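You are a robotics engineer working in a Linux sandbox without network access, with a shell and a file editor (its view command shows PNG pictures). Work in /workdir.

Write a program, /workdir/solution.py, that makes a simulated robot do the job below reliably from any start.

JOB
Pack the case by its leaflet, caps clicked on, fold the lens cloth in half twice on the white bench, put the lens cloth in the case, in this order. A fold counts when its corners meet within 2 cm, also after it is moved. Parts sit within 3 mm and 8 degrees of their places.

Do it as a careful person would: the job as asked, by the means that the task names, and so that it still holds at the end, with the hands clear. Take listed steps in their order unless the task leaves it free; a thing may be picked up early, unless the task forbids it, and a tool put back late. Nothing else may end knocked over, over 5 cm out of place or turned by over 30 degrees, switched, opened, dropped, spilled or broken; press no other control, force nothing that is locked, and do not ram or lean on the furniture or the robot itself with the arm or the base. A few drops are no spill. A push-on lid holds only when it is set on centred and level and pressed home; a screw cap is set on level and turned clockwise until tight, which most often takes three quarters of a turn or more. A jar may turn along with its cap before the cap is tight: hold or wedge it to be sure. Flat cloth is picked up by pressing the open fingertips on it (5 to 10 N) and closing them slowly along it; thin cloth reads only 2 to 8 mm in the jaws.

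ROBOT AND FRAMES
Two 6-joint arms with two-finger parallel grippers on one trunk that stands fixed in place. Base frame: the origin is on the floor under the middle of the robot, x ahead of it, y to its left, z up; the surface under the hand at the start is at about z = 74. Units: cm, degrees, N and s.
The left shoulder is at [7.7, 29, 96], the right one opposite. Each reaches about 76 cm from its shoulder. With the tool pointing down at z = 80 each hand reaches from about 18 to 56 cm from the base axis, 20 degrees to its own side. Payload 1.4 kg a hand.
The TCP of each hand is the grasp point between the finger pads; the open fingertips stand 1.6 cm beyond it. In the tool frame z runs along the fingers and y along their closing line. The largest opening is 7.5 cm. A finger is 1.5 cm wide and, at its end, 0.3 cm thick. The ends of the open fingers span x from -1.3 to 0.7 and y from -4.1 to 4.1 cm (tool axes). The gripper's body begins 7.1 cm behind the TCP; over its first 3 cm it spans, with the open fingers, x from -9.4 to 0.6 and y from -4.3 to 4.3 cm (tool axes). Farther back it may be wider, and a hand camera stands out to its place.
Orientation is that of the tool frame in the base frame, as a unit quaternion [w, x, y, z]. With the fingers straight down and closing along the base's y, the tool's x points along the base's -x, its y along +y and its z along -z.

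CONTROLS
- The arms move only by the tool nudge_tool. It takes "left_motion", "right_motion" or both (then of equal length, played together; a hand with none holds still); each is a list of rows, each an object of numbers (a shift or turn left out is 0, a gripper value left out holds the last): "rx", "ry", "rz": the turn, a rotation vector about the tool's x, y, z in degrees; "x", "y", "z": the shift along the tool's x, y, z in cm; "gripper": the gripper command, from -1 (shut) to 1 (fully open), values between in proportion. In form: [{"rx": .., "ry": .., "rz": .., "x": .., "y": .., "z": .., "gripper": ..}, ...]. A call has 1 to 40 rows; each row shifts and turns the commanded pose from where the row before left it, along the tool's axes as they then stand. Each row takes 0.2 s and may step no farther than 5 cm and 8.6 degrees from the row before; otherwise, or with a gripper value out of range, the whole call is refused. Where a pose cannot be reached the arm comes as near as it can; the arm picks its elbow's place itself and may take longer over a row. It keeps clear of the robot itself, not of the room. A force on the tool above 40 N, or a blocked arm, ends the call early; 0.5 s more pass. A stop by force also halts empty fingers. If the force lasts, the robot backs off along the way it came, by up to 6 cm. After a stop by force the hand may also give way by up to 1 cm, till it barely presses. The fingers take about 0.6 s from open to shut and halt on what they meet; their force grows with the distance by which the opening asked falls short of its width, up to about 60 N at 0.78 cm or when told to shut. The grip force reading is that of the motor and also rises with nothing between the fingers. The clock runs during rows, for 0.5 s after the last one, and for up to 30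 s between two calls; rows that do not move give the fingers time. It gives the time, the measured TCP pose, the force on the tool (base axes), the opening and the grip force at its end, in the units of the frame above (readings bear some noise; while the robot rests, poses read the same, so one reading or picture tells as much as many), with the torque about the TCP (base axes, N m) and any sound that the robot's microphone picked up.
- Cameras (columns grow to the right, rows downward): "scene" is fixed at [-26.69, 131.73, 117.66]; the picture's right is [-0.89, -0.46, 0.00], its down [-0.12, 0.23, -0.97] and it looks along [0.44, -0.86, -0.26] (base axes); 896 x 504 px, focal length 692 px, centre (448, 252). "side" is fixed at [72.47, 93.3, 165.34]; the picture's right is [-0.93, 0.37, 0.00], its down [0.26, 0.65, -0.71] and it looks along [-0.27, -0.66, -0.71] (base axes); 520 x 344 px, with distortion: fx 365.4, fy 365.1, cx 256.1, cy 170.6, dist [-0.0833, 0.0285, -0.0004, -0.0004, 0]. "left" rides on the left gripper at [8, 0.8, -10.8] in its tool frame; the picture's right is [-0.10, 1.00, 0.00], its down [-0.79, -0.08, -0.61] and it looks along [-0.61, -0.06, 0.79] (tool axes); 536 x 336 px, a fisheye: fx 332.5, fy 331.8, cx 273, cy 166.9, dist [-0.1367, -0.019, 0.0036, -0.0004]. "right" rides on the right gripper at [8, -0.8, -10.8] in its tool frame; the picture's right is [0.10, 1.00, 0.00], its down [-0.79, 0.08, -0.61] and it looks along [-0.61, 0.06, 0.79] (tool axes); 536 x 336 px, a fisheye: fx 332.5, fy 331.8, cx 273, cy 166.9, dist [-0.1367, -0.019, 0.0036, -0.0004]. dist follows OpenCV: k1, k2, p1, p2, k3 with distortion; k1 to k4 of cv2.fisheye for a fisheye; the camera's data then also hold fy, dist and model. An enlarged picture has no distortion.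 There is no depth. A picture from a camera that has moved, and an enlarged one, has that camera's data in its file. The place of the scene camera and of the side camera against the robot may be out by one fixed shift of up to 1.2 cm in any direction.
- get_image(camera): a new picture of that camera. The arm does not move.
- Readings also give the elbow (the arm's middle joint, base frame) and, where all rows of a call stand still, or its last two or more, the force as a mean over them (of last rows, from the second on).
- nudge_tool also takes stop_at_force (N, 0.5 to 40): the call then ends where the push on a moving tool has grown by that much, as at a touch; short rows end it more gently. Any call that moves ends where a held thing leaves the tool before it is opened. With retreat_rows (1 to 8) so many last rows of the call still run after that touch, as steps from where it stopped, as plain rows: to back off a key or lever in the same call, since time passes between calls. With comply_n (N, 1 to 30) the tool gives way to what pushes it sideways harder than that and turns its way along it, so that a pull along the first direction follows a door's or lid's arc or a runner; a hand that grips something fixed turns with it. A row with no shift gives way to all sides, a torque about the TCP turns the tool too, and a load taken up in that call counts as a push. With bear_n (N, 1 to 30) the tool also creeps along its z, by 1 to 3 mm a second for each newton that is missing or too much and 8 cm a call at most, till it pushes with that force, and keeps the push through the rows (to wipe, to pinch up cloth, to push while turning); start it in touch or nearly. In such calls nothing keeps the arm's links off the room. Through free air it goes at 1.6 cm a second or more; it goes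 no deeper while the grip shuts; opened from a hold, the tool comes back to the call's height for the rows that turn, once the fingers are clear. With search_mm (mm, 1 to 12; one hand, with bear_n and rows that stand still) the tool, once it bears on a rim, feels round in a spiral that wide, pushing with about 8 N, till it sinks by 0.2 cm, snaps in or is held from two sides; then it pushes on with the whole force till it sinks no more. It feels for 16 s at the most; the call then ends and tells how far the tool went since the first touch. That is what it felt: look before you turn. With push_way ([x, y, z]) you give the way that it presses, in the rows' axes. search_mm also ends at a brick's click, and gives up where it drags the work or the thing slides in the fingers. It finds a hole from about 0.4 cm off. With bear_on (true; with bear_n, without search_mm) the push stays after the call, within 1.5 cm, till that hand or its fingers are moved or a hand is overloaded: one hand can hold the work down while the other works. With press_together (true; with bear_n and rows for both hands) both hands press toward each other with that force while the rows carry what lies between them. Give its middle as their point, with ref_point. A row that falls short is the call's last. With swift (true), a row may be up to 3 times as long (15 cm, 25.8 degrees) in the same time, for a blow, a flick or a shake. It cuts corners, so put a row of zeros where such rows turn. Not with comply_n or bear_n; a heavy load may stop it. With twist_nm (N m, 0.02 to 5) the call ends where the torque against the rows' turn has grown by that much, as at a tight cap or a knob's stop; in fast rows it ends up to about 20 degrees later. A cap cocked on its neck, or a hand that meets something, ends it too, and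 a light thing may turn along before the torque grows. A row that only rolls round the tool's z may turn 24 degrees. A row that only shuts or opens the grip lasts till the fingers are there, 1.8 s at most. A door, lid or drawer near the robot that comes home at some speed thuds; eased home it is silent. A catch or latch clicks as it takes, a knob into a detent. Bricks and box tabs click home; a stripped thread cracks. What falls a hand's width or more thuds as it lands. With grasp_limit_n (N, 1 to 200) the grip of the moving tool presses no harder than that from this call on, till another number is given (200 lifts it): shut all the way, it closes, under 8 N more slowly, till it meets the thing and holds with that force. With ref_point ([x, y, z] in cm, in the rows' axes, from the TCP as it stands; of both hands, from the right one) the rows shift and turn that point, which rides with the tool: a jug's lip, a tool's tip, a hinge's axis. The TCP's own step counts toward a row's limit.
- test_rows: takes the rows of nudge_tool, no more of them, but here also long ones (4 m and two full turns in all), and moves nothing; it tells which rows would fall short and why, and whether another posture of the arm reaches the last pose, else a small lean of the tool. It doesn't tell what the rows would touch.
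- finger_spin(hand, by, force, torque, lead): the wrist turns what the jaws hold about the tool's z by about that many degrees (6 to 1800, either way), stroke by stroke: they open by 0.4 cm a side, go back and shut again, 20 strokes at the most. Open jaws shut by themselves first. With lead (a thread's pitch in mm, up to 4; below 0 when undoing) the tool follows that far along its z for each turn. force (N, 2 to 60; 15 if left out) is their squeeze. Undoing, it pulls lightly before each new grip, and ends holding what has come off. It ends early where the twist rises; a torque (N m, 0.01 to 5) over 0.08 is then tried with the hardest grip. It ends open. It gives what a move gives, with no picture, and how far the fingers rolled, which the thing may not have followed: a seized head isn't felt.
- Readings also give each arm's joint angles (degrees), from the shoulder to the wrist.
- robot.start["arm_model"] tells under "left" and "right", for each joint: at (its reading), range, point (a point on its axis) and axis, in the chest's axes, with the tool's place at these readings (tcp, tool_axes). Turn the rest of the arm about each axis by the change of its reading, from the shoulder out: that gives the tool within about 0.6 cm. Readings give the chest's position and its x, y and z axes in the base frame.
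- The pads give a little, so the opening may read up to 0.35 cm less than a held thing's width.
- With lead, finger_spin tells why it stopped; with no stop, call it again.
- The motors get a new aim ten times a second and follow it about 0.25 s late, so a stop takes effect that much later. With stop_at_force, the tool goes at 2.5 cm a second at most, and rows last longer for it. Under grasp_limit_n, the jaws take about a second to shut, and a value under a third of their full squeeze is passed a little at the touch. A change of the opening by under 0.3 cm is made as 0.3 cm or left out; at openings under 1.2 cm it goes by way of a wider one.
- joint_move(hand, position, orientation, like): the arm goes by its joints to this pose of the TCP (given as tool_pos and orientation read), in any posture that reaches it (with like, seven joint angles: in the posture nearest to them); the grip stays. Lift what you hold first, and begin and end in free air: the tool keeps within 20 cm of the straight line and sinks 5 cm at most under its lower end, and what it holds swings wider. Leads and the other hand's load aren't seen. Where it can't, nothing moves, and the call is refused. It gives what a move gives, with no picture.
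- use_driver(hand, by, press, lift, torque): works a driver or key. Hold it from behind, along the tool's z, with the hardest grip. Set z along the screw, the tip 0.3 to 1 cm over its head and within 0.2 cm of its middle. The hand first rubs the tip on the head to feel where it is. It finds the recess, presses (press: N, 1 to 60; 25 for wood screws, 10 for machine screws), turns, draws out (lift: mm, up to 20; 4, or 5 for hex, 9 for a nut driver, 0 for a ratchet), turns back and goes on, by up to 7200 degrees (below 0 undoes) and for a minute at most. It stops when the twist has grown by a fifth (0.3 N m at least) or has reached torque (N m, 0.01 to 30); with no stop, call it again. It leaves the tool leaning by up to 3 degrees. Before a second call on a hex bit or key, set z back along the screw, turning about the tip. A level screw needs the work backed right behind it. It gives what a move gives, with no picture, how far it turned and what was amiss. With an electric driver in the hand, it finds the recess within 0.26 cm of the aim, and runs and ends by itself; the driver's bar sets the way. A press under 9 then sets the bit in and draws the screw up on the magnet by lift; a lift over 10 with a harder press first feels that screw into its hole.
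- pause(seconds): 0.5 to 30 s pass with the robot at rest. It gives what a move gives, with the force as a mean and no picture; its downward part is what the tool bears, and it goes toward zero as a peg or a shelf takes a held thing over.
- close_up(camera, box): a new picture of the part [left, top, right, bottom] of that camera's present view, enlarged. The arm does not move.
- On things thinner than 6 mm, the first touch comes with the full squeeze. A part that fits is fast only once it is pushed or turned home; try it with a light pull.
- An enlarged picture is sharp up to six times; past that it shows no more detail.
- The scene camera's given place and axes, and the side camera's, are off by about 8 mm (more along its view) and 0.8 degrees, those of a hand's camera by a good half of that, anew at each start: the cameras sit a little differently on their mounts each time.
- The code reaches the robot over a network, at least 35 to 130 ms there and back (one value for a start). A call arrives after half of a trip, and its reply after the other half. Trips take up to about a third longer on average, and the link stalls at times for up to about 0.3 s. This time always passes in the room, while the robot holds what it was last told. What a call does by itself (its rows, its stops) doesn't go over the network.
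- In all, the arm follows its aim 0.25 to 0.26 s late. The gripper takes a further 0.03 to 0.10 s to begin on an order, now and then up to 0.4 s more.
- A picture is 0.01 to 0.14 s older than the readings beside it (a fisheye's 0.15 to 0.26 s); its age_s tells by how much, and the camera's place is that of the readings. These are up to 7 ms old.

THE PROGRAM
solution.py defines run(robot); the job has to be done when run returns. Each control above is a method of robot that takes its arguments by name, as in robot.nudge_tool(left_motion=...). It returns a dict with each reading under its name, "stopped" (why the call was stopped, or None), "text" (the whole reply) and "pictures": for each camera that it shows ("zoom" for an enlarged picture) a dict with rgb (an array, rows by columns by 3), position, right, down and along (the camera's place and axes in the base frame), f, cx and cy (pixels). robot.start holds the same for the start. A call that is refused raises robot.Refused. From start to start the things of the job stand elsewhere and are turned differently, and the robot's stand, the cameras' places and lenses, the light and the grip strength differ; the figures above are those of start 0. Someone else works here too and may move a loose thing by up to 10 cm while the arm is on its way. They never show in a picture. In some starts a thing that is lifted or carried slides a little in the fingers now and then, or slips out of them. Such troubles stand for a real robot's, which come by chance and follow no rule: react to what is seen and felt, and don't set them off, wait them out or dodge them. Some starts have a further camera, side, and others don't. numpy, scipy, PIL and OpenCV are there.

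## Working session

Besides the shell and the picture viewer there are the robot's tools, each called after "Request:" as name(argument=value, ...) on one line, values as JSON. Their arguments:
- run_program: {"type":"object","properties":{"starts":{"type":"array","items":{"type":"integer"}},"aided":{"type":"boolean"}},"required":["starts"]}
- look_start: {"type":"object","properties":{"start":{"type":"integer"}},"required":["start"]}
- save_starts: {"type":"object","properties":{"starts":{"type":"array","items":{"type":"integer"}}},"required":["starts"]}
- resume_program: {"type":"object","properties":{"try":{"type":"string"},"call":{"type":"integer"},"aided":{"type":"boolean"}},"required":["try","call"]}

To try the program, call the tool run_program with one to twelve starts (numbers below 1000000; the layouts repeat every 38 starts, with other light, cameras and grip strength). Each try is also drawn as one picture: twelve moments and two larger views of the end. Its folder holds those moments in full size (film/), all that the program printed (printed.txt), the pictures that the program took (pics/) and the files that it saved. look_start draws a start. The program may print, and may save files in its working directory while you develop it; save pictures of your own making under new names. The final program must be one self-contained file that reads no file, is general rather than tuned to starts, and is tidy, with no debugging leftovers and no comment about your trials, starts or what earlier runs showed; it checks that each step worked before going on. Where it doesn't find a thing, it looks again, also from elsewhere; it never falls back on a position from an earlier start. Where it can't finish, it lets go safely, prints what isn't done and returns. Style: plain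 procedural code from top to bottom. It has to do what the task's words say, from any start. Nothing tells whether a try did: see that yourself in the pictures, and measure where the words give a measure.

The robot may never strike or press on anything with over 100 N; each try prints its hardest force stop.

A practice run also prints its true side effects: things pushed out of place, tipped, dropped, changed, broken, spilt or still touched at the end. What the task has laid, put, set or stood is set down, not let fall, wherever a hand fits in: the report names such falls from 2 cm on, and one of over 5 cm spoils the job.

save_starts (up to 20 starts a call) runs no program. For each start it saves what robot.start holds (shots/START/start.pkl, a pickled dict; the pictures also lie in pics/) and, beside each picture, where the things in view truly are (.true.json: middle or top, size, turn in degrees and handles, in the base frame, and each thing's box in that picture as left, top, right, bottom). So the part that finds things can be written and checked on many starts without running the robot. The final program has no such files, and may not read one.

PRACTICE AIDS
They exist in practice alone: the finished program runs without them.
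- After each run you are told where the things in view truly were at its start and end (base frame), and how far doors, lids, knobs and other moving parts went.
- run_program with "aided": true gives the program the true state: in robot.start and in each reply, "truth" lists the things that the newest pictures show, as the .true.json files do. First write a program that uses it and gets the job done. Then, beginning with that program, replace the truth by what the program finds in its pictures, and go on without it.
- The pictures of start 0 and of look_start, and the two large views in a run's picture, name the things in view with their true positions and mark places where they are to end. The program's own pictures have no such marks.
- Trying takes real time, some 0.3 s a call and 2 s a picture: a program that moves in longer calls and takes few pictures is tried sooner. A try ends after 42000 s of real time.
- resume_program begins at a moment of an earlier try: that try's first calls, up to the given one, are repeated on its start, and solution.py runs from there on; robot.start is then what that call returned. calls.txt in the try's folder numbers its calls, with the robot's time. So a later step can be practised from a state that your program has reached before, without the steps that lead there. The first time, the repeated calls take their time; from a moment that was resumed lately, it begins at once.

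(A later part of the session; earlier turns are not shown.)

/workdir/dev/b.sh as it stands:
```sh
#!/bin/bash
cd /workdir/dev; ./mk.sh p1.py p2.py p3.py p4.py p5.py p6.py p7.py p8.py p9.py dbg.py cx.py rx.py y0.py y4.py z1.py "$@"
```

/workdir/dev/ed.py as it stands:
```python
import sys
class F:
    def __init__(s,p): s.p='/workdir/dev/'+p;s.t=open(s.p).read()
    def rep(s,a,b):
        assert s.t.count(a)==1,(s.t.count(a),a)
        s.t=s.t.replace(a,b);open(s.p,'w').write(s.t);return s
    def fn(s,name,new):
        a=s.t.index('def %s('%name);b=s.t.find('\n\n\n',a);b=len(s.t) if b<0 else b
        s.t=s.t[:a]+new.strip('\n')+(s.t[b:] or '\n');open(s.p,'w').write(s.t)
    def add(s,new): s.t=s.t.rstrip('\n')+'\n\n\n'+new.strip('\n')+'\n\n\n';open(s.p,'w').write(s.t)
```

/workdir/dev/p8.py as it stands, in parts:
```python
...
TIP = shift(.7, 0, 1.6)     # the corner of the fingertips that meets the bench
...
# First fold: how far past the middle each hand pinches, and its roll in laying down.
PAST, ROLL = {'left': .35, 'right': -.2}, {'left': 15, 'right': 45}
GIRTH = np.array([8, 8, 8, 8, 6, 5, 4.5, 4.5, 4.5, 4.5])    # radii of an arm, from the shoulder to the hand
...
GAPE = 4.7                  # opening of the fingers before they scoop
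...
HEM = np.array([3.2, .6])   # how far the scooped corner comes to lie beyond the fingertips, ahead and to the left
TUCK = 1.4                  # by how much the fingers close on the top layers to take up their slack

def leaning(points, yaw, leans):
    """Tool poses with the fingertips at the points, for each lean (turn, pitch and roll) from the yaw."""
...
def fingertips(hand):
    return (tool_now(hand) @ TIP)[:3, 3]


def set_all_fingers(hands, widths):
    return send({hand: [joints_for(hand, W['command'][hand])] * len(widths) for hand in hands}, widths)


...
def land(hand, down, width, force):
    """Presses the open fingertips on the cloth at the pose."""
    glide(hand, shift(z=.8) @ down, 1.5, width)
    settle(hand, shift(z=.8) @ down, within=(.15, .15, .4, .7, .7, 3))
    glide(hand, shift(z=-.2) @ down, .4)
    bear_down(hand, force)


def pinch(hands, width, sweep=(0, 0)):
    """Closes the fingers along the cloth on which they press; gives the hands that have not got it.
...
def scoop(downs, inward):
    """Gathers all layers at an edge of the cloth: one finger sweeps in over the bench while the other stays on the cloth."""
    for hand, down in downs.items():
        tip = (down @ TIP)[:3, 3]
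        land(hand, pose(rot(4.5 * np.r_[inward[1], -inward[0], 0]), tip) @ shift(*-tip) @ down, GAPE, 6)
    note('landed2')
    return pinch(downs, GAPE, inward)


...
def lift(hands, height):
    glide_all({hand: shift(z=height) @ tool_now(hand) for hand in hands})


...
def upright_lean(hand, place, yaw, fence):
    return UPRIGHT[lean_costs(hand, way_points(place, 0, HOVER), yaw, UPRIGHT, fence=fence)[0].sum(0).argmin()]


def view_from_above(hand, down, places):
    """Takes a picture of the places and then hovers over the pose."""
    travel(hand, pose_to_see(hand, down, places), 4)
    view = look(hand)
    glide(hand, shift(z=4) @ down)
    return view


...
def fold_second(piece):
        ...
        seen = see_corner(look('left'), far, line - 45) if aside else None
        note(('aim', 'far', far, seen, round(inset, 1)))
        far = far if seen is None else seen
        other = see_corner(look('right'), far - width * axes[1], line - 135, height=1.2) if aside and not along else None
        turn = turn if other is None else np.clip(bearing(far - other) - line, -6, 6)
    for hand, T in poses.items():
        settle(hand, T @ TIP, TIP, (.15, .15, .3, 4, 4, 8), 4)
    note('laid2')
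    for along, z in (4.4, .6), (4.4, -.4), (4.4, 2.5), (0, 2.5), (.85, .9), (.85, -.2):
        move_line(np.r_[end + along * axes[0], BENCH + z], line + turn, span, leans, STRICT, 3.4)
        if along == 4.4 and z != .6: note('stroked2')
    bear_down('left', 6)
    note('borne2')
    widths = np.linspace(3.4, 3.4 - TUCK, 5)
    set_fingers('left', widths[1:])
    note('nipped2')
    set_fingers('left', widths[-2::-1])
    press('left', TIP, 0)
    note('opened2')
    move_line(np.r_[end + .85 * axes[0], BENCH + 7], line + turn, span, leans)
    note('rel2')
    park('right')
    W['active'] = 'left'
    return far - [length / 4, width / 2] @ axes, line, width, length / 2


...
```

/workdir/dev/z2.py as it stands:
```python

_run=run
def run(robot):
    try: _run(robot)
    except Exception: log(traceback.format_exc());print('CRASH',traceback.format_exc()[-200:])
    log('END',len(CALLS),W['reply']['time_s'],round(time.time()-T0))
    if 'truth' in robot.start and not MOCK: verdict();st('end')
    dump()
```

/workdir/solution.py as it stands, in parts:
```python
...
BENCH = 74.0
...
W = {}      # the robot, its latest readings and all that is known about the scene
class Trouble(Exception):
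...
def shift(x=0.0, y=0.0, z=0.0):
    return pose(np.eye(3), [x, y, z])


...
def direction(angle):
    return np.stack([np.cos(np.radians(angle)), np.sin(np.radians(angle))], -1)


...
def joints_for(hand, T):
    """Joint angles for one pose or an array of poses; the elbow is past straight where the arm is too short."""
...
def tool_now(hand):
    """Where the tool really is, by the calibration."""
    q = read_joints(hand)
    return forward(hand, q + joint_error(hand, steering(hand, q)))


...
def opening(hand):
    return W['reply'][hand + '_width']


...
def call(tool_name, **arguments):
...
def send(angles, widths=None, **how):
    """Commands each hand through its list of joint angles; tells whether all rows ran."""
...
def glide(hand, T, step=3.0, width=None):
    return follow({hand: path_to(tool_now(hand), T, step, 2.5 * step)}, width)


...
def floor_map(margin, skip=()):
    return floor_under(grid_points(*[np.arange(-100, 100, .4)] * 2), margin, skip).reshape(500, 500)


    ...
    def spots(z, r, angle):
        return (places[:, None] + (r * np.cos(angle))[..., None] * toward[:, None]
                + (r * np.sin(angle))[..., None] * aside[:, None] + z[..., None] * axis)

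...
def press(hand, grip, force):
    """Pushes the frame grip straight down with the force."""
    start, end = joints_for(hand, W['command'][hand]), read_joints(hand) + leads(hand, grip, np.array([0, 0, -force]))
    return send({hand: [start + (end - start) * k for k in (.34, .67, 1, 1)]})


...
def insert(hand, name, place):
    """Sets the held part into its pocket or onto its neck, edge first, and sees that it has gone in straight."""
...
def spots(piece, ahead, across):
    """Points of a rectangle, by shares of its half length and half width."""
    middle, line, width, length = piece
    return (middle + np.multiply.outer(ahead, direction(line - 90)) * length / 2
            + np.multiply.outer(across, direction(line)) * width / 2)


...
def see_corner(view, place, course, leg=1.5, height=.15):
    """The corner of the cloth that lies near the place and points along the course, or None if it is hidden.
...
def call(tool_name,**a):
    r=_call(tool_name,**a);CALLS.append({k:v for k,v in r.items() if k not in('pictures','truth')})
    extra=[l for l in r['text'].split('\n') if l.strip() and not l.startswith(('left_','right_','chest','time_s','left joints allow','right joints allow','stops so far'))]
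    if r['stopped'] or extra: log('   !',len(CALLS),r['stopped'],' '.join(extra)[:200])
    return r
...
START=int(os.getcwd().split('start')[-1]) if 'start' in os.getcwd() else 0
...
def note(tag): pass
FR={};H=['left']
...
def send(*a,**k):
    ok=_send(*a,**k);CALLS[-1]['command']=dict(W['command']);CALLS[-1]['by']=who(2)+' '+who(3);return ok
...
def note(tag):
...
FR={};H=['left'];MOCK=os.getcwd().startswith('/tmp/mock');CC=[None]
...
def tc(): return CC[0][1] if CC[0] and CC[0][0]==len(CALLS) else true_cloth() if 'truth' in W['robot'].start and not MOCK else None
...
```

```bash
cd /workdir; for r in $(seq 66 95); do r=$(printf %03d $r); echo -n "$r: "; cat runs/${r}_*/printed.txt 2>/dev/null | grep -o "^{.*}" | sort | uniq -c | tr '\n' ' ' | sed 's/  */ /g' | cut -c1-330; echo; done; ls runs/096_start2016 runs/096_start2016/*.png
```

```text
066: 
067: 
068: 
069: 
070:  2 {'inl': 2.8} 3 {'inl': 4} 1 {'inl': 5} 6 {'over': 1} 

071:  3 {'roll': -30} 3 {'roll': -45} 2 {'roll': 30} 

072: 
073: 
074:  3 {'again': 1} 3 {'nip': 2.0} 3 {'reopen': 0} 

075: 
076: 
077:  6 {'axis': 0} 

078: 
079: 
080:  1 {'direct': ['11/18', '2/6'], 'short': ['13/18', '3/6'], 'fwd': ['11/18', '2/6'], 'back': ['16/18', '2/6'], 'side': ['12/18', '3/6'], 'search': ['2/6', '0/0']} 1 {'direct': ['14/17', '1/4'], 'short': ['12/17', '1/3'], 'fwd': ['15/16', '2/3'], 'back': ['14/16', '3/3'], 'side': ['15/16', '2/3'], 'search': ['2/6', '0/0']} 1 {'dir

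081:  1 {'T': ['11/24', '0/0'], 'd': ['3/24', '0/0'], 's': ['10/24', '0/1'], 't': ['10/24', '0/0']} 1 {'T': ['13/18', '6/9'], 'd': ['10/18', '6/9'], 's': ['11/18', '4/9'], 't': ['13/18', '7/9']} 1 {'T': ['16/18', '4/9'], 'd': ['6/18', '1/9'], 's': ['4/18', '3/9'], 't': ['10/18', '3/9']} 1 {'T': ['8/17', '0/0'], 'd': ['9/17', '0/0'], 

082:  1 {'T': ['12/12', '2/7'], 'U': ['11/12', '2/7'], 's': ['11/12', '3/7'], 't': ['10/12', '3/7']} 1 {'T': ['2/19', '0/18'], 'U': ['2/21', '0/18'], 's': ['5/21', '0/18'], 't': ['2/20', '0/18']} 1 {'T': ['4/14', '0/0'], 'U': ['3/14', '0/0'], 's': ['5/14', '0/0'], 't': ['4/15', '0/0']} 1 {'T': ['9/12', '1/9'], 'U': ['11/12', '1/10'],

083: 
084: 
085: 
086: 
087: 
088: 
089: 
090: 
091: 
092: 
093: 
094: 
095:  1 {'inl': 1.1} 3 {'inl': 1.5} 

runs/096_start2016/film.png
runs/096_start2016/z00_rel2.png

runs/096_start2016:
calls.txt
d.pkl
film
film.png
log.txt
pics
printed.txt
solution.py
z00_rel2.png
```

```bash
cd /tmp; python3 -c "import mujoco; print(mujoco.__version__)"; python3 -c "import torch" 2>&1 | tail -1; python3 -c "import jax" 2>&1 | tail -1; free -g | head -2
```

```text
3.10.0
ModuleNotFoundError: No module named 'torch'
ModuleNotFoundError: No module named 'jax'
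               total        used        free      shared  buff/cache   available
Mem:               3           0           2           0           0           3
```

```bash
cd /workdir; python3 - <<'E'
import cv2,glob,numpy as np
ims=[cv2.resize(cv2.imread(f'runs/096_start{s}/z00_rel2.png'),(600,353)) for s in (2016,2028,2031,2033,2038,2040)]
cv2.imwrite('v/a.png',np.vstack([np.hstack(ims[:3]),np.hstack(ims[3:])]))
E
```

```text
(no output)
```

View /workdir/v/a.png

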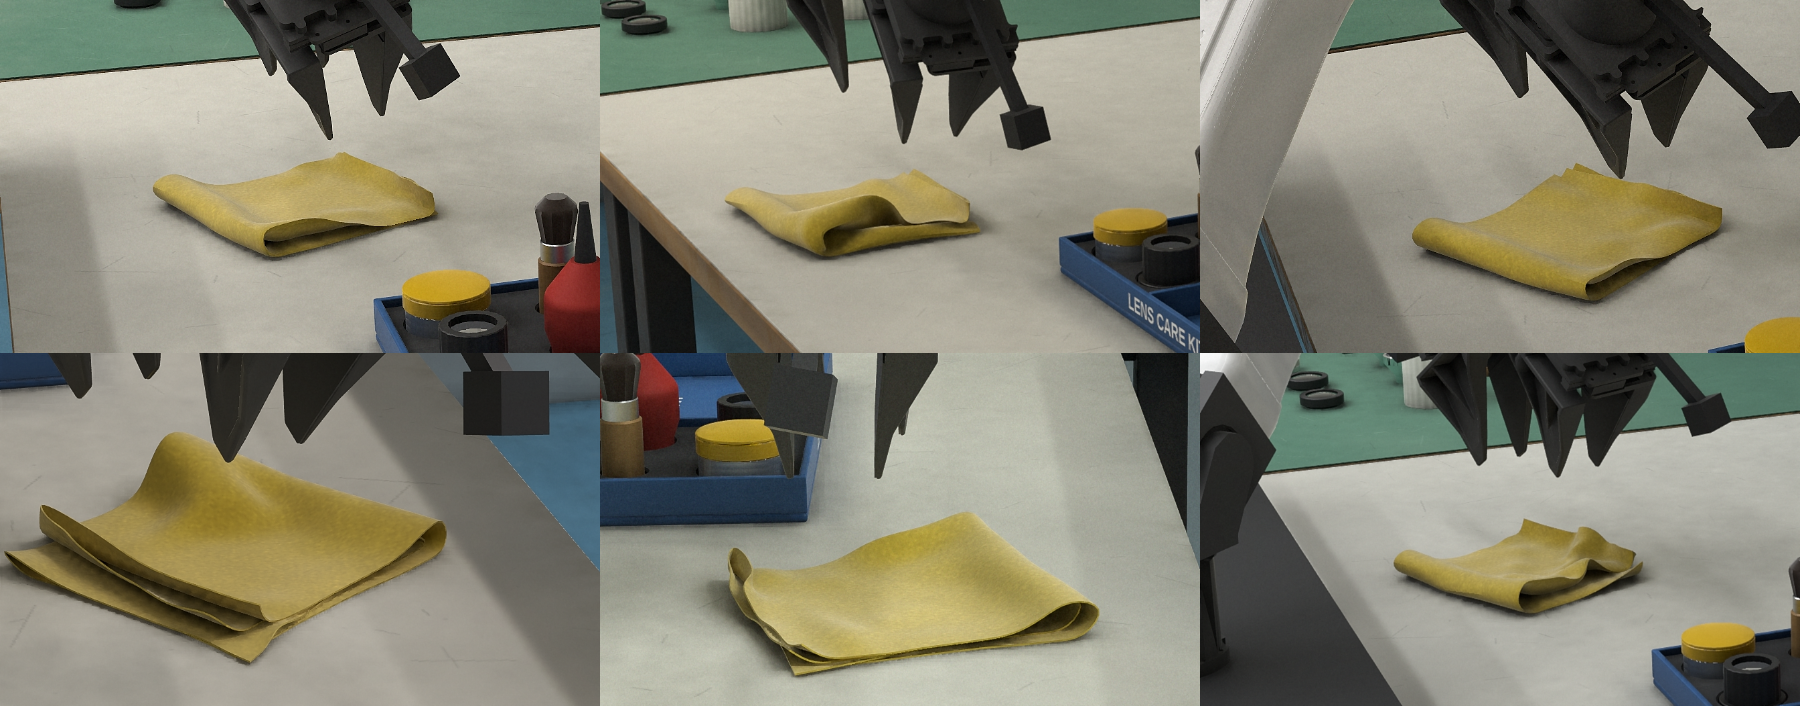

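```bash
cd /workdir/dev; cat > /tmp/e.py <<'E'
import sys;sys.path.insert(0,'/workdir/dev')
from ed import F
f=F('p8.py')
f.rep("PAST, ROLL = {'left': .35, 'right': -.2}","PAST, ROLL = {'left': .15, 'right': 0}")
f.rep("TUCK = 1.4 ","SHUT = 0\nSTROKE = 4.4\nTUCK = 1.4 ")
f.fn('pinch','''def pinch(hands, width, sweep=(0, 0), shut=0):
    """Closes the fingers along the cloth on which they press; gives the hands that have not got it.

    With a sweep the hands move that way meanwhile, so that the finger on that side stays where it is.
    The press is eased before the fingers shut, or cloth would jam under them.
    """
    W['squeeze'].update(dict.fromkeys(hands, 200))
    widths = np.arange(width, 1.25, -.35 if any(sweep) else -.2)
    steps = np.c_[np.outer((width - widths) / 2 + 1.3, sweep), (widths - width) / 20]
    send({hand: [joints_for(hand, shift(*step) @ W['command'][hand]) for step in steps] for hand in hands}, widths)
    for hand in hands:
        press(hand, TIP, 1.5)
    if not set_all_fingers(hands, [shut, shut]):
        set_all_fingers(hands, [shut, shut])
    for hand in hands:
        press(hand, TIP, 0)
    return [hand for hand in hands if opening(hand) < .08]
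''')
f.rep("return pinch(downs, GAPE, inward)","return pinch(downs, GAPE, inward, SHUT)")
f.rep("(4.4, .6), (4.4, -.4), (4.4, 2.5), (0, 2.5), (.85, .9), (.85, -.2)","(STROKE, .6), (STROKE, -.4), (STROKE, 2.5), (STROKE - 4.4, 2.5), (STROKE - 3.55, .9), (STROKE - 3.55, -.2)")
f.rep("if along == 4.4 and","if along == STROKE and").rep("end + .85 * axes[0]","end + (STROKE - 3.55) * axes[0]")
E
python3 /tmp/e.py
cat > z6.py <<'E'

def pack_case(): pass
def verdict(): pass
def stow(*a): pass
SINGLE=0
_fs=fold_second
def fold_second(piece):
    out=_fs(piece);FR['pics']=('rel2','end2')
    call('pause',seconds=15);note('waited2')
    c=tc();T=tool_now('left');ax=direction(piece[1]+np.array([-90,0]))
    down=shift(*1.5*ax[0],BENCH-fingertips('left')[2])@T
    land('left',down,.9,10);note('on2');call('pause',seconds=20);note('on2');press('left',TIP,0);lift(['left'],7);note('end2')
    return out
_ff=fold_first
def fold_first(piece):
    if not SINGLE: return _ff(piece)
    middle,line,width,length=piece;ax=direction(line+np.array([-90,0]));c=tc();FR.update(u=ax[0],o=c[0,:2])
    W['floor']=floor_map(.8);hand='left'
    place=spots(piece,-1,1)+[GAPE/2-.9,-1.1]@ax
    down=leaning(np.r_[place,BENCH],line+180,upright_lean(hand,place,line+180,(0,np.inf)))[0]
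    corner=spots(piece,-1,1);seen=see_corner(view_from_above(hand,down,[corner]),corner,line+45)
    down=shift(*(0*corner if seen is None else seen-corner))@down
    scoop({hand:down},ax[0]);note('shut2');T=tool_now(hand)
    glide(hand,shift(*3*ax[0],5)@T,1);glide(hand,shift(*9*ax[0],4)@T,1);call('pause',seconds=25);glide(hand,shift(*11*ax[0],.8)@T,1);note('laid2')
    glide(hand,shift(*15.4*ax[0],.6)@T,.4,3.4);note('stroked2');lift([hand],7);note('rel2')
    raise ValueError('done')
_run4=run
def run(robot):
    globals().update(VAR.get(START,{}))
    if START in VAR: print(VAR[START])
    _run4(robot)
A=dict(SHUT=.22);B=dict(GAPE=7.2,HEM=(4.9,.6),STROKE=6.1);C=dict(SINGLE=1)
VAR={2063:A,2056:A,2082:A,2101:B,2094:B,2120:B,2139:C,2132:C}
E
./b.sh z2.py z6.py; grep -n "START" mock.py | head; sed -i 's/^VAR={2063/VAR={0:C,2063/' ../solution.py; timeout 250 python3 mock.py 11; tail -5 /tmp/mock/log.txt; sed -i 's/^VAR={0:C/VAR={0:B/' ../solution.py; timeout 250 python3 mock.py 11; tail -3 /tmp/mock/log.txt
```

```text
{'SINGLE': 1}
CRASH 0,0]));c=tc();FR.update(u=ax[0],o=c[0,:2])
                                                                                                   ~^^^^^^
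TypeError: 'NoneType' object is not subscriptable

MOCK 11 done 17 calls 49 s sim 36 s real
    middle,line,width,length=piece;ax=direction(line+np.array([-90,0]));c=tc();FR.update(u=ax[0],o=c[0,:2])
                                                                                                   ~^^^^^^
TypeError: 'NoneType' object is not subscriptable

END 34 48.800000000000125 36
{'GAPE': 7.2, 'HEM': (4.9, 0.6), 'STROKE': 6.1}
CRASH    end = far + ([along, aside - inset] - HEM) @ axes - span / 2 * direction(line + turn)
                 ~~~~~~~~~~~~~~~~~~~~~~~^~~~~
TypeError: unsupported operand type(s) for -: 'list' and 'tuple'

MOCK 11 done 67 calls 178 s sim 49 s real
TypeError: unsupported operand type(s) for -: 'list' and 'tuple'

END 89 177.59999999999866 49
```

```bash
cd /workdir/dev; sed -i 's/o=c\[0,:2\])/o=middle)/; s/HEM=(4.9,.6)/HEM=np.array((4.9,.6))/' z6.py; ./b.sh z2.py z6.py; sed -i 's/^VAR={2063/VAR={0:C,2063/' ../solution.py; timeout 250 python3 mock.py 11 | tail -3; sed -i 's/^VAR={0:C/VAR={0:B/' ../solution.py; timeout 250 python3 mock.py 11; tail -3 /tmp/mock/log.txt
```

```text
ValueError: done

MOCK 11 done 31 calls 100 s sim 32 s real
{'GAPE': 7.2, 'HEM': array([4.9, 0.6]), 'STROKE': 6.1}
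MOCK 11 done 89 calls 266 s sim 58 s real
aim far [45.85 20.85] None -0.1
STAGE PACKET call 116 262.9999999999964 57 (array([38.8, 13.8]), 90.0, 14.099997520446777, 14.099998474121094)
END 117 266.1999999999963 58
```

```bash
cd /workdir/dev; ./b.sh z2.py z6.py; tail -2 ../solution.py
```

```text
A=dict(SHUT=.22);B=dict(GAPE=7.2,HEM=np.array((4.9,.6)),STROKE=6.1);C=dict(SINGLE=1)
VAR={2063:A,2056:A,2082:A,2101:B,2094:B,2120:B,2139:C,2132:C}
```

Request:
run_program(starts=[2063,2056,2082,2101,2094,2120,2139,2132,2158], aided=true)

```text
start 2063: the program ran to its end; ended at 347 s after 157 calls; force stops 1, the hardest at 40 N; side effects: none; picture: runs/097_start2063/film.png
truly, at the start (base frame, cm): polish tin middle [38.0, -22.0, 75.6], turned -149.0 degrees; eye loupe middle [39.4, -46.9, 75.8], turned -65.0 degrees; lens brush middle [28.4, -19.5, 77.8], turned 173.0 degrees; dust blower middle [30.0, -39.6, 78.6], turned -156.0 degrees; swab tube middle [38.0, -32.6, 77.5], turned -173.0 degrees; lens cleaner middle [34.2, -14.1, 78.1], turned 105.0 degrees; cleaner cap middle [33.0, -5.1, 75.3], turned 153.0 degrees; swab cap middle [38.8, -6.2, 74.7], turned -56.0 degrees; polish cap middle [29.2, -28.3, 74.6], turned 79.0 degrees; lens cloth middle [51.2, 20.3, 74.0], its own corners [[39.4, 37.3, 74.1], [34.4, 9.7, 74.1], [62.2, 4.1, 74.1], [67.3, 31.7, 74.1]], 100% lying open; white bench top [59.0, -6.5, 74.0], turned -90.0 degrees; case top [53.0, -30.9, 74.5], turned -90.0 degrees; blue case middle [53.0, -24.5, 75.2], turned -90.0 degrees
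truly, at the end (base frame, cm): polish tin middle [38.0, -22.0, 75.6], turned -149.0 degrees; eye loupe middle [39.4, -46.9, 75.8], turned -65.0 degrees; lens brush middle [28.4, -19.5, 77.8], turned 173.0 degrees; dust blower middle [30.0, -39.6, 78.6], turned -156.0 degrees; swab tube middle [38.0, -32.6, 77.5], turned -173.0 degrees; lens cleaner middle [34.2, -14.1, 78.1], turned 105.0 degrees; cleaner cap middle [33.0, -5.1, 75.3], turned 153.0 degrees; swab cap middle [38.8, -6.2, 74.7], turned -56.0 degrees; polish cap middle [29.2, -28.3, 74.6], turned 79.0 degrees; lens cloth middle [37.2, 20.9, 74.6], its own corners [[39.8, 30.3, 74.2], [40.5, 29.3, 74.7], [39.7, 29.2, 74.4], [40.0, 29.6, 74.1]], 27% lying open; white bench top [59.0, -6.5, 74.0], turned -90.0 degrees; case top [53.0, -30.9, 74.5], turned -90.0 degrees; lamp hood middle [47.5, 73.0, 76.8], turned -90.0 degrees; spot lens middle [37.5, 76.5, 74.5], turned -90.0 degrees
{'SHUT': 0.22}
fold 1 gap 0.5 -0.0 shear -0.4 -0.4 rel2 1.4/1.2 end2 1.3/1.2

start 2056: the program ran to its end; ended at 335 s after 155 calls; force stops 0; side effects: none; picture: runs/097_start2056/film.png
truly, at the start (base frame, cm): polish tin middle [31.2, -34.3, 75.6], turned -82.0 degrees; eye loupe middle [37.9, -22.4, 75.8], turned -93.0 degrees; lens brush middle [37.7, -28.2, 77.8], turned 51.0 degrees; dust blower middle [34.0, -43.2, 78.6], turned 106.0 degrees; swab tube middle [38.0, -8.8, 77.5], turned -84.0 degrees; lens cleaner middle [29.7, -26.4, 78.1], turned -116.0 degrees; cleaner cap middle [36.3, -3.0, 75.3], turned 171.0 degrees; swab cap middle [28.4, -4.0, 74.7], turned -64.0 degrees; polish cap middle [29.4, -19.3, 74.6], turned -78.0 degrees; lens cloth middle [47.6, 25.7,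 74.0], its own corners [[33.2, 40.5, 74.1], [32.8, 12.4, 74.1], [61.1, 11.4, 74.1], [61.6, 39.5, 74.1]], 100% lying open; white bench top [59.0, -1.5, 74.0], turned -90.0 degrees; case top [53.0, -25.9, 74.5], turned -90.0 degrees; blue case middle [53.0, -19.5, 75.2], turned -90.0 degrees; leaflet middle [78.7, -11.6, 87.3], turned -82.0 degrees
truly, at the end (base frame, cm): polish tin middle [31.2, -34.3, 75.6], turned -82.0 degrees; eye loupe middle [37.9, -22.4, 75.8], turned -93.0 degrees; lens brush middle [37.7, -28.2, 77.8], turned 51.0 degrees; dust blower middle [34.0, -43.2, 78.6], turned 106.0 degrees; swab tube middle [38.0, -8.8, 77.5], turned -84.0 degrees; lens cleaner middle [29.7, -26.4, 78.1], turned -116.0 degrees; cleaner cap middle [36.3, -3.0, 75.3], turned 171.0 degrees; swab cap middle [28.4, -4.0, 74.7], turned -64.0 degrees; polish cap middle [34.8, -16.0, 74.6], turned -79.0 degrees; lens cloth middle [37.4, 21.4, 74.4], its own corners [[39.9, 31.2, 74.2], [40.3, 30.3, 75.2], [40.6, 29.1, 75.0], [40.0, 30.0, 74.1]], 27% lying open; white bench top [59.0, -1.5, 74.0], turned -90.0 degrees; case top [53.0, -25.9, 74.5], turned -90.0 degrees; lamp hood middle [47.5, 78.0, 76.8], turned -90.0 degrees
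{'SHUT': 0.22}
fold 1 gap 1.0 0.4 shear -0.5 -0.3 rel2 2.4/2.2 end2 2.4/2.2

start 2082: the program ran to its end; ended at 349 s after 149 calls; force stops 0; side effects: none; picture: runs/097_start2082/film.png
truly, at the start (base frame, cm): polish tin middle [40.2, -47.1, 75.6], turned -83.0 degrees; eye loupe middle [38.0, -30.1, 75.8], turned 155.0 degrees; lens brush middle [36.6, -22.4, 77.8], turned -58.0 degrees; dust blower middle [31.2, -43.0, 78.6], turned -77.0 degrees; swab tube middle [24.5, -21.0, 77.5], turned 141.0 degrees; lens cleaner middle [35.8, -13.5, 78.1], turned 143.0 degrees; cleaner cap middle [41.7, -3.5, 75.3], turned -29.0 degrees; swab cap middle [30.8, -3.3, 74.7], turned 1.0 degrees; polish cap middle [30.8, -22.9, 74.6], turned -96.0 degrees; lens cloth middle [46.5, 15.8, 74.0], its own corners [[27.8, 24.5, 74.1], [37.6, -1.7, 74.1], [64.3, 7.4, 74.1], [54.6, 33.8, 74.1]], 100% lying open; white bench top [59.0, -6.5, 74.0], turned -90.0 degrees; case top [53.0, -30.9, 74.5], turned -90.0 degrees; blue case middle [53.0, -24.5, 75.2], turned -90.0 degrees
truly, at the end (base frame, cm): polish tin middle [40.2, -47.1, 75.6], turned -83.0 degrees; eye loupe middle [38.0, -30.1, 75.8], turned 155.0 degrees; lens brush middle [36.6, -22.4, 77.8], turned -58.0 degrees; dust blower middle [31.2, -43.0, 78.6], turned -77.0 degrees; swab tube middle [24.5, -21.0, 77.5], turned 141.0 degrees; lens cleaner middle [35.8, -13.5, 78.1], turned 143.0 degrees; cleaner cap middle [41.7, -3.5, 75.3], turned -29.0 degrees; swab cap middle [30.8, -3.3, 74.7], turned 1.0 degrees; polish cap middle [30.8, -22.9, 74.6], turned -96.0 degrees; lens cloth middle [37.4, 14.0, 74.4], its own corners [[42.9, 21.6, 74.2], [42.9, 21.7, 74.9],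 [42.1, 22.0, 74.5], [42.5, 21.4, 74.1]], 27% lying open; white bench top [59.0, -6.5, 74.0], turned -90.0 degrees; case top [53.0, -30.9, 74.5], turned -90.0 degrees; spot lens middle [37.5, 76.5, 74.5], turned -90.0 degrees
{'SHUT': 0.22}
fold 1 gap 0.0 -0.3 shear -0.4 -0.6 rel2 0.9/0.9 end2 0.9/0.9

start 2101: the program ran to its end; ended at 358 s after 156 calls; force stops 0; side effects: none; picture: runs/097_start2101/film.png
truly, at the start (base frame, cm): polish tin middle [38.0, -22.0, 75.6], turned -149.0 degrees; eye loupe middle [39.4, -46.9, 75.8], turned -65.0 degrees; lens brush middle [28.4, -19.5, 77.8], turned 173.0 degrees; dust blower middle [30.0, -39.6, 78.6], turned -156.0 degrees; swab tube middle [38.0, -32.6, 77.5], turned -173.0 degrees; lens cleaner middle [34.2, -14.1, 78.1], turned 105.0 degrees; cleaner cap middle [33.0, -5.1, 75.3], turned 153.0 degrees; swab cap middle [38.8, -6.2, 74.7], turned -56.0 degrees; polish cap middle [29.2, -28.3, 74.6], turned 79.0 degrees; lens cloth middle [51.2, 20.3, 74.0], its own corners [[39.4, 37.3, 74.1], [34.4, 9.7, 74.1], [62.2, 4.1, 74.1], [67.3, 31.7, 74.1]], 100% lying open; white bench top [59.0, -6.5, 74.0], turned -90.0 degrees; case top [53.0, -30.9, 74.5], turned -90.0 degrees; blue case middle [53.0, -24.5, 75.2], turned -90.0 degrees; leaflet middle [78.4, -24.5, 87.3], turned -92.0 degrees
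truly, at the end (base frame, cm): polish tin middle [38.0, -22.0, 75.6], turned -149.0 degrees; eye loupe middle [39.4, -46.9, 75.8], turned -65.0 degrees; lens brush middle [28.4, -19.5, 77.8], turned 173.0 degrees; dust blower middle [30.0, -39.6, 78.6], turned -156.0 degrees; swab tube middle [38.0, -32.6, 77.5], turned -173.0 degrees; lens cleaner middle [34.2, -14.1, 78.1], turned 105.0 degrees; cleaner cap middle [37.0, 1.2, 75.3], turned 147.0 degrees; swab cap middle [38.8, -6.2, 74.7], turned -56.0 degrees; polish cap middle [29.2, -28.3, 74.6], turned 79.0 degrees; lens cloth middle [35.6, 20.2, 74.4], its own corners [[40.3, 28.6, 74.2], [41.4, 28.3, 74.6], [37.4, 26.8, 74.6], [39.9, 27.6, 74.1]], 27% lying open; white bench top [59.0, -6.5, 74.0], turned -90.0 degrees; case top [53.0, -30.9, 74.5], turned -90.0 degrees; lamp hood middle [47.5, 73.0, 76.8], turned -90.0 degrees; spot lens middle [37.5, 76.5, 74.5], turned -90.0 degrees
{'GAPE': 7.2, 'HEM': array([4.9, 0.6]), 'STROKE': 6.1}
fold 1 gap 0.5 0.1 shear -0.4 -0.3 rel2 3.5/3.5 end2 4.3/4.3

start 2094: the program ran to its end; ended at 367 s after 162 calls; force stops 0; side effects: none; picture: runs/097_start2094/film.png
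truly, at the start (base frame, cm): polish tin middle [31.2, -34.3, 75.6], turned -82.0 degrees; eye loupe middle [37.9, -22.4, 75.8], turned -93.0 degrees; lens brush middle [37.7, -28.2, 77.8], turned 51.0 degrees; dust blower middle [34.0, -43.2, 78.6], turned 106.0 degrees; swab tube middle [38.0, -8.8, 77.5], turned -84.0 degrees; lens cleaner middle [29.7, -26.4, 78.1], turned -116.0 degrees; cleaner cap middle [36.3, -3.0, 75.3], turned 171.0 degrees; swab cap middle [28.4, -4.0, 74.7], turned -64.0 degrees; polish cap middle [29.4, -19.3, 74.6], turned -78.0 degrees; lens cloth middle [47.6, 25.7, 74.0], its own corners [[33.2, 40.5, 74.1], [32.8, 12.4, 74.1], [61.1, 11.4, 74.1], [61.6, 39.5, 74.1]], 100% lying open; white bench top [59.0, -1.5, 74.0], turned -90.0 degrees; case top [53.0, -25.9, 74.5], turned -90.0 degrees; blue case middle [53.0, -19.5, 75.2], turned -90.0 degrees
truly, at the end (base frame, cm): polish tin middle [31.2, -34.3, 75.6], turned -82.0 degrees; eye loupe middle [37.9, -22.4, 75.8], turned -93.0 degrees; lens brush middle [37.7, -28.2, 77.8], turned 51.0 degrees; dust blower middle [34.0, -43.2, 78.6], turned 106.0 degrees; swab tube middle [38.0, -8.8, 77.5], turned -84.0 degrees; lens cleaner middle [29.7, -26.4, 78.1], turned -116.0 degrees; cleaner cap middle [36.3, -3.0, 75.3], turned 171.0 degrees; swab cap middle [28.4, -4.0, 74.7], turned -64.0 degrees; polish cap middle [29.4, -19.3, 74.6], turned -78.0 degrees; lens cloth middle [44.1, 20.7, 74.6], its own corners [[47.6, 26.8, 74.1], [46.1, 28.5, 75.0], [43.4, 28.8, 74.1], [44.3, 28.2, 74.1]], 24% lying open; white bench top [59.0, -1.5, 74.0], turned -90.0 degrees; case top [53.0, -25.9, 74.5], turned -90.0 degrees; lamp hood middle [47.5, 78.0, 76.8], turned -90.0 degrees
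{'GAPE': 7.2, 'HEM': array([4.9, 0.6]), 'STROKE': 6.1}
fold 1 gap -2.5 -0.1 shear -1.7 -1.8 rel2 4.7/4.7 end2 4.7/4.7

start 2120: the program ran to its end; ended at 343 s after 143 calls; force stops 0; side effects: none; picture: runs/097_start2120/film.png
truly, at the start (base frame, cm): polish tin middle [40.2, -47.1, 75.6], turned -83.0 degrees; eye loupe middle [38.0, -30.1, 75.8], turned 155.0 degrees; lens brush middle [36.6, -22.4, 77.8], turned -58.0 degrees; dust blower middle [31.2, -43.0, 78.6], turned -77.0 degrees; swab tube middle [24.5, -21.0, 77.5], turned 141.0 degrees; lens cleaner middle [35.8, -13.5, 78.1], turned 143.0 degrees; cleaner cap middle [41.7, -3.5, 75.3], turned -29.0 degrees; swab cap middle [30.8, -3.3, 74.7], turned 1.0 degrees; polish cap middle [30.8, -22.9, 74.6], turned -96.0 degrees; lens cloth middle [46.5, 15.8, 74.0], its own corners [[27.8, 24.5, 74.1], [37.6, -1.7, 74.1], [64.3, 7.4, 74.1], [54.6, 33.8, 74.1]], 100% lying open; white bench top [59.0, -6.5, 74.0], turned -90.0 degrees; case top [53.0, -30.9, 74.5], turned -90.0 degrees; blue case middle [53.0, -24.5, 75.2], turned -90.0 degrees
truly, at the end (base frame, cm): polish tin middle [40.2, -47.1, 75.6], turned -83.0 degrees; eye loupe middle [38.0, -30.1, 75.8], turned 155.0 degrees; lens brush middle [36.6, -22.4, 77.8], turned -58.0 degrees; dust blower middle [31.2, -43.0, 78.6], turned -77.0 degrees; swab tube middle [24.5, -21.0, 77.5], turned 141.0 degrees; lens cleaner middle [35.8, -13.5, 78.1], turned 143.0 degrees; cleaner cap middle [41.7, -3.5, 75.3], turned -29.0 degrees; swab cap middle [30.8, -3.3, 74.7], turned 1.0 degrees; polish cap middle [30.8, -22.9, 74.6], turned -96.0 degrees; lens cloth middle [39.1, 10.7, 74.4], its own corners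 [[45.7, 18.7, 74.2], [43.6, 17.8, 74.3], [42.5, 18.1, 75.4], [45.5, 18.3, 74.1]], 28% lying open; white bench top [59.0, -6.5, 74.0], turned -90.0 degrees; case top [53.0, -30.9, 74.5], turned -90.0 degrees; lamp hood middle [47.5, 73.0, 76.8], turned -90.0 degrees; spot lens middle [37.5, 76.5, 74.5], turned -90.0 degrees
{'GAPE': 7.2, 'HEM': array([4.9, 0.6]), 'STROKE': 6.1}
fold 1 gap 0.3 -0.5 shear -0.3 -0.4 rel2 3.5/3.3 end2 3.5/3.3

start 2139: the program ran to its end; ended at 144 s after 59 calls; force stops 0; side effects: none; picture: runs/097_start2139/film.png
truly, at the start (base frame, cm): polish tin middle [38.0, -22.0, 75.6], turned -149.0 degrees; eye loupe middle [39.4, -46.9, 75.8], turned -65.0 degrees; lens brush middle [28.4, -19.5, 77.8], turned 173.0 degrees; dust blower middle [30.0, -39.6, 78.6], turned -156.0 degrees; swab tube middle [38.0, -32.6, 77.5], turned -173.0 degrees; lens cleaner middle [34.2, -14.1, 78.1], turned 105.0 degrees; cleaner cap middle [33.0, -5.1, 75.3], turned 153.0 degrees; swab cap middle [38.8, -6.2, 74.7], turned -56.0 degrees; polish cap middle [29.2, -28.3, 74.6], turned 79.0 degrees; lens cloth middle [51.2, 20.3, 74.0], its own corners [[39.4, 37.3, 74.1], [34.4, 9.7, 74.1], [62.2, 4.1, 74.1], [67.3, 31.7, 74.1]], 100% lying open; white bench top [59.0, -6.5, 74.0], turned -90.0 degrees; case top [53.0, -30.9, 74.5], turned -90.0 degrees; blue case middle [53.0, -24.5, 75.2], turned -90.0 degrees
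truly, at the end (base frame, cm): polish tin middle [38.0, -22.0, 75.6], turned -149.0 degrees; eye loupe middle [39.4, -46.9, 75.8], turned -65.0 degrees; lens brush middle [28.4, -19.5, 77.8], turned 173.0 degrees; dust blower middle [30.0, -39.6, 78.6], turned -156.0 degrees; swab tube middle [38.0, -32.6, 77.5], turned -173.0 degrees; lens cleaner middle [34.2, -14.1, 78.1], turned 105.0 degrees; cleaner cap middle [33.0, -5.1, 75.3], turned 153.0 degrees; swab cap middle [38.8, -6.2, 74.7], turned -56.0 degrees; polish cap middle [29.2, -28.3, 74.6], turned 79.0 degrees; lens cloth middle [52.1, 21.0, 74.3], its own corners [[55.1, 33.6, 74.9], [35.6, 14.3, 74.1], [61.8, 4.8, 74.1], [66.4, 32.6, 74.1]], 83% lying open; white bench top [59.0, -6.5, 74.0], turned -90.0 degrees; case top [53.0, -30.9, 74.5], turned -90.0 degrees; lamp hood middle [57.5, 73.0, 76.8], turned -90.0 degrees
{'SINGLE': 1}
rel2 35.8/35.8 CRASH run
    packet = fold_cloth()
  File "solution.py", line 2149, in fold_cloth
    piece = fold_first(piece)
  File "solution.py", line 2392, in fold_first
    raise ValueError('done')
ValueError: done

start 2132: the program ran to its end; ended at 138 s after 60 calls; force stops 0; side effects: none; picture: runs/097_start2132/film.png
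truly, at the start (base frame, cm): polish tin middle [31.2, -34.3, 75.6], turned -82.0 degrees; eye loupe middle [37.9, -22.4, 75.8], turned -93.0 degrees; lens brush middle [37.7, -28.2, 77.8], turned 51.0 degrees; dust blower middle [34.0, -43.2, 78.6], turned 106.0 degrees; swab tube middle [38.0, -8.8, 77.5], turned -84.0 degrees; lens cleaner middle [29.7, -26.4, 78.1], turned -116.0 degrees; cleaner cap middle [36.3, -3.0, 75.3], turned 171.0 degrees; swab cap middle [28.4, -4.0, 74.7], turned -64.0 degrees; polish cap middle [29.4, -19.3, 74.6], turned -78.0 degrees; lens cloth middle [47.6, 25.7, 74.0], its own corners [[33.2, 40.5, 74.1], [32.8, 12.4, 74.1], [61.1, 11.4, 74.1], [61.6, 39.5, 74.1]], 100% lying open; white bench top [59.0, -1.5, 74.0], turned -90.0 degrees; case top [53.0, -25.9, 74.5], turned -90.0 degrees; blue case middle [53.0, -19.5, 75.2], turned -90.0 degrees
truly, at the end (base frame, cm): polish tin middle [31.2, -34.3, 75.6], turned -82.0 degrees; eye loupe middle [37.9, -22.4, 75.8], turned -93.0 degrees; lens brush middle [37.7, -28.2, 77.8], turned 51.0 degrees; dust blower middle [34.0, -43.2, 78.6], turned 106.0 degrees; swab tube middle [38.0, -8.8, 77.5], turned -84.0 degrees; lens cleaner middle [29.7, -26.4, 78.1], turned -116.0 degrees; cleaner cap middle [36.3, -3.0, 75.3], turned 171.0 degrees; swab cap middle [28.4, -4.0, 74.7], turned -64.0 degrees; polish cap middle [29.4, -19.3, 74.6], turned -78.0 degrees; lens cloth middle [48.5, 26.4, 74.3], its own corners [[48.5, 39.8, 75.4], [33.3, 16.9, 74.1], [60.8, 11.8, 74.1], [60.9, 40.0, 74.1]], 84% lying open; white bench top [59.0, -1.5, 74.0], turned -90.0 degrees; case top [53.0, -25.9, 74.5], turned -90.0 degrees; lamp hood middle [47.5, 78.0, 76.8], turned -90.0 degrees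; lamp hood middle [57.5, 78.0, 76.8], turned -90.0 degrees
{'SINGLE': 1}
rel2 36.0/36.0 CRASH run
    packet = fold_cloth()
  File "solution.py", line 2149, in fold_cloth
    piece = fold_first(piece)
  File "solution.py", line 2392, in fold_first
    raise ValueError('done')
ValueError: done

start 2158: the program ran to its end; ended at 357 s after 157 calls; force stops 0; side effects: none; picture: runs/097_start2158/film.png
truly, at the start (base frame, cm): polish tin middle [40.2, -47.1, 75.6], turned -83.0 degrees; eye loupe middle [38.0, -30.1, 75.8], turned 155.0 degrees; lens brush middle [36.6, -22.4, 77.8], turned -58.0 degrees; dust blower middle [31.2, -43.0, 78.6], turned -77.0 degrees; swab tube middle [24.5, -21.0, 77.5], turned 141.0 degrees; lens cleaner middle [35.8, -13.5, 78.1], turned 143.0 degrees; cleaner cap middle [41.7, -3.5, 75.3], turned -29.0 degrees; swab cap middle [30.8, -3.3, 74.7], turned 1.0 degrees; polish cap middle [30.8, -22.9, 74.6], turned -96.0 degrees; lens cloth middle [46.5, 15.8, 74.0], its own corners [[27.8, 24.5, 74.1], [37.6, -1.7, 74.1], [64.3, 7.4, 74.1], [54.6, 33.8, 74.1]], 100% lying open; white bench top [59.0, -6.5, 74.0], turned -90.0 degrees; case top [53.0, -30.9, 74.5], turned -90.0 degrees; blue case middle [53.0, -24.5, 75.2], turned -90.0 degrees
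truly, at the end (base frame, cm): polish tin middle [40.2, -47.1, 75.6], turned -83.0 degrees; eye loupe middle [38.0, -30.1, 75.8], turned 155.0 degrees; lens brush middle [36.6, -22.4, 77.8], turned -58.0 degrees; dust blower middle [31.2, -43.0, 78.6], turned -77.0 degrees; swab tube middle [24.5, -21.0, 77.5], turned 141.0 degrees; lens cleaner middle [35.8, -13.5, 78.1], turned 143.0 degrees; cleaner cap middle [41.7, -3.5, 75.3], turned -29.0 degrees; swab cap middle [30.8, -3.3, 74.7], turned 1.0 degrees; polish cap middle [30.8, -22.9, 74.6], turned -96.0 degrees; lens cloth middle [37.6, 14.8, 74.5], its own corners [[42.0, 23.0, 74.2], [42.6, 22.9, 75.0], [41.8, 23.2, 74.9], [41.5, 22.5, 74.1]], 27% lying open; white bench top [59.0, -6.5, 74.0], turned -90.0 degrees; case top [53.0, -30.9, 74.5], turned -90.0 degrees; lamp hood middle [47.5, 73.0, 76.8], turned -90.0 degrees; spot lens middle [37.5, 76.5, 74.5], turned -90.0 degrees
fold 1 gap 0.0 -0.4 shear -0.4 -0.5 rel2 1.4/1.1 end2 1.5/1.2
```

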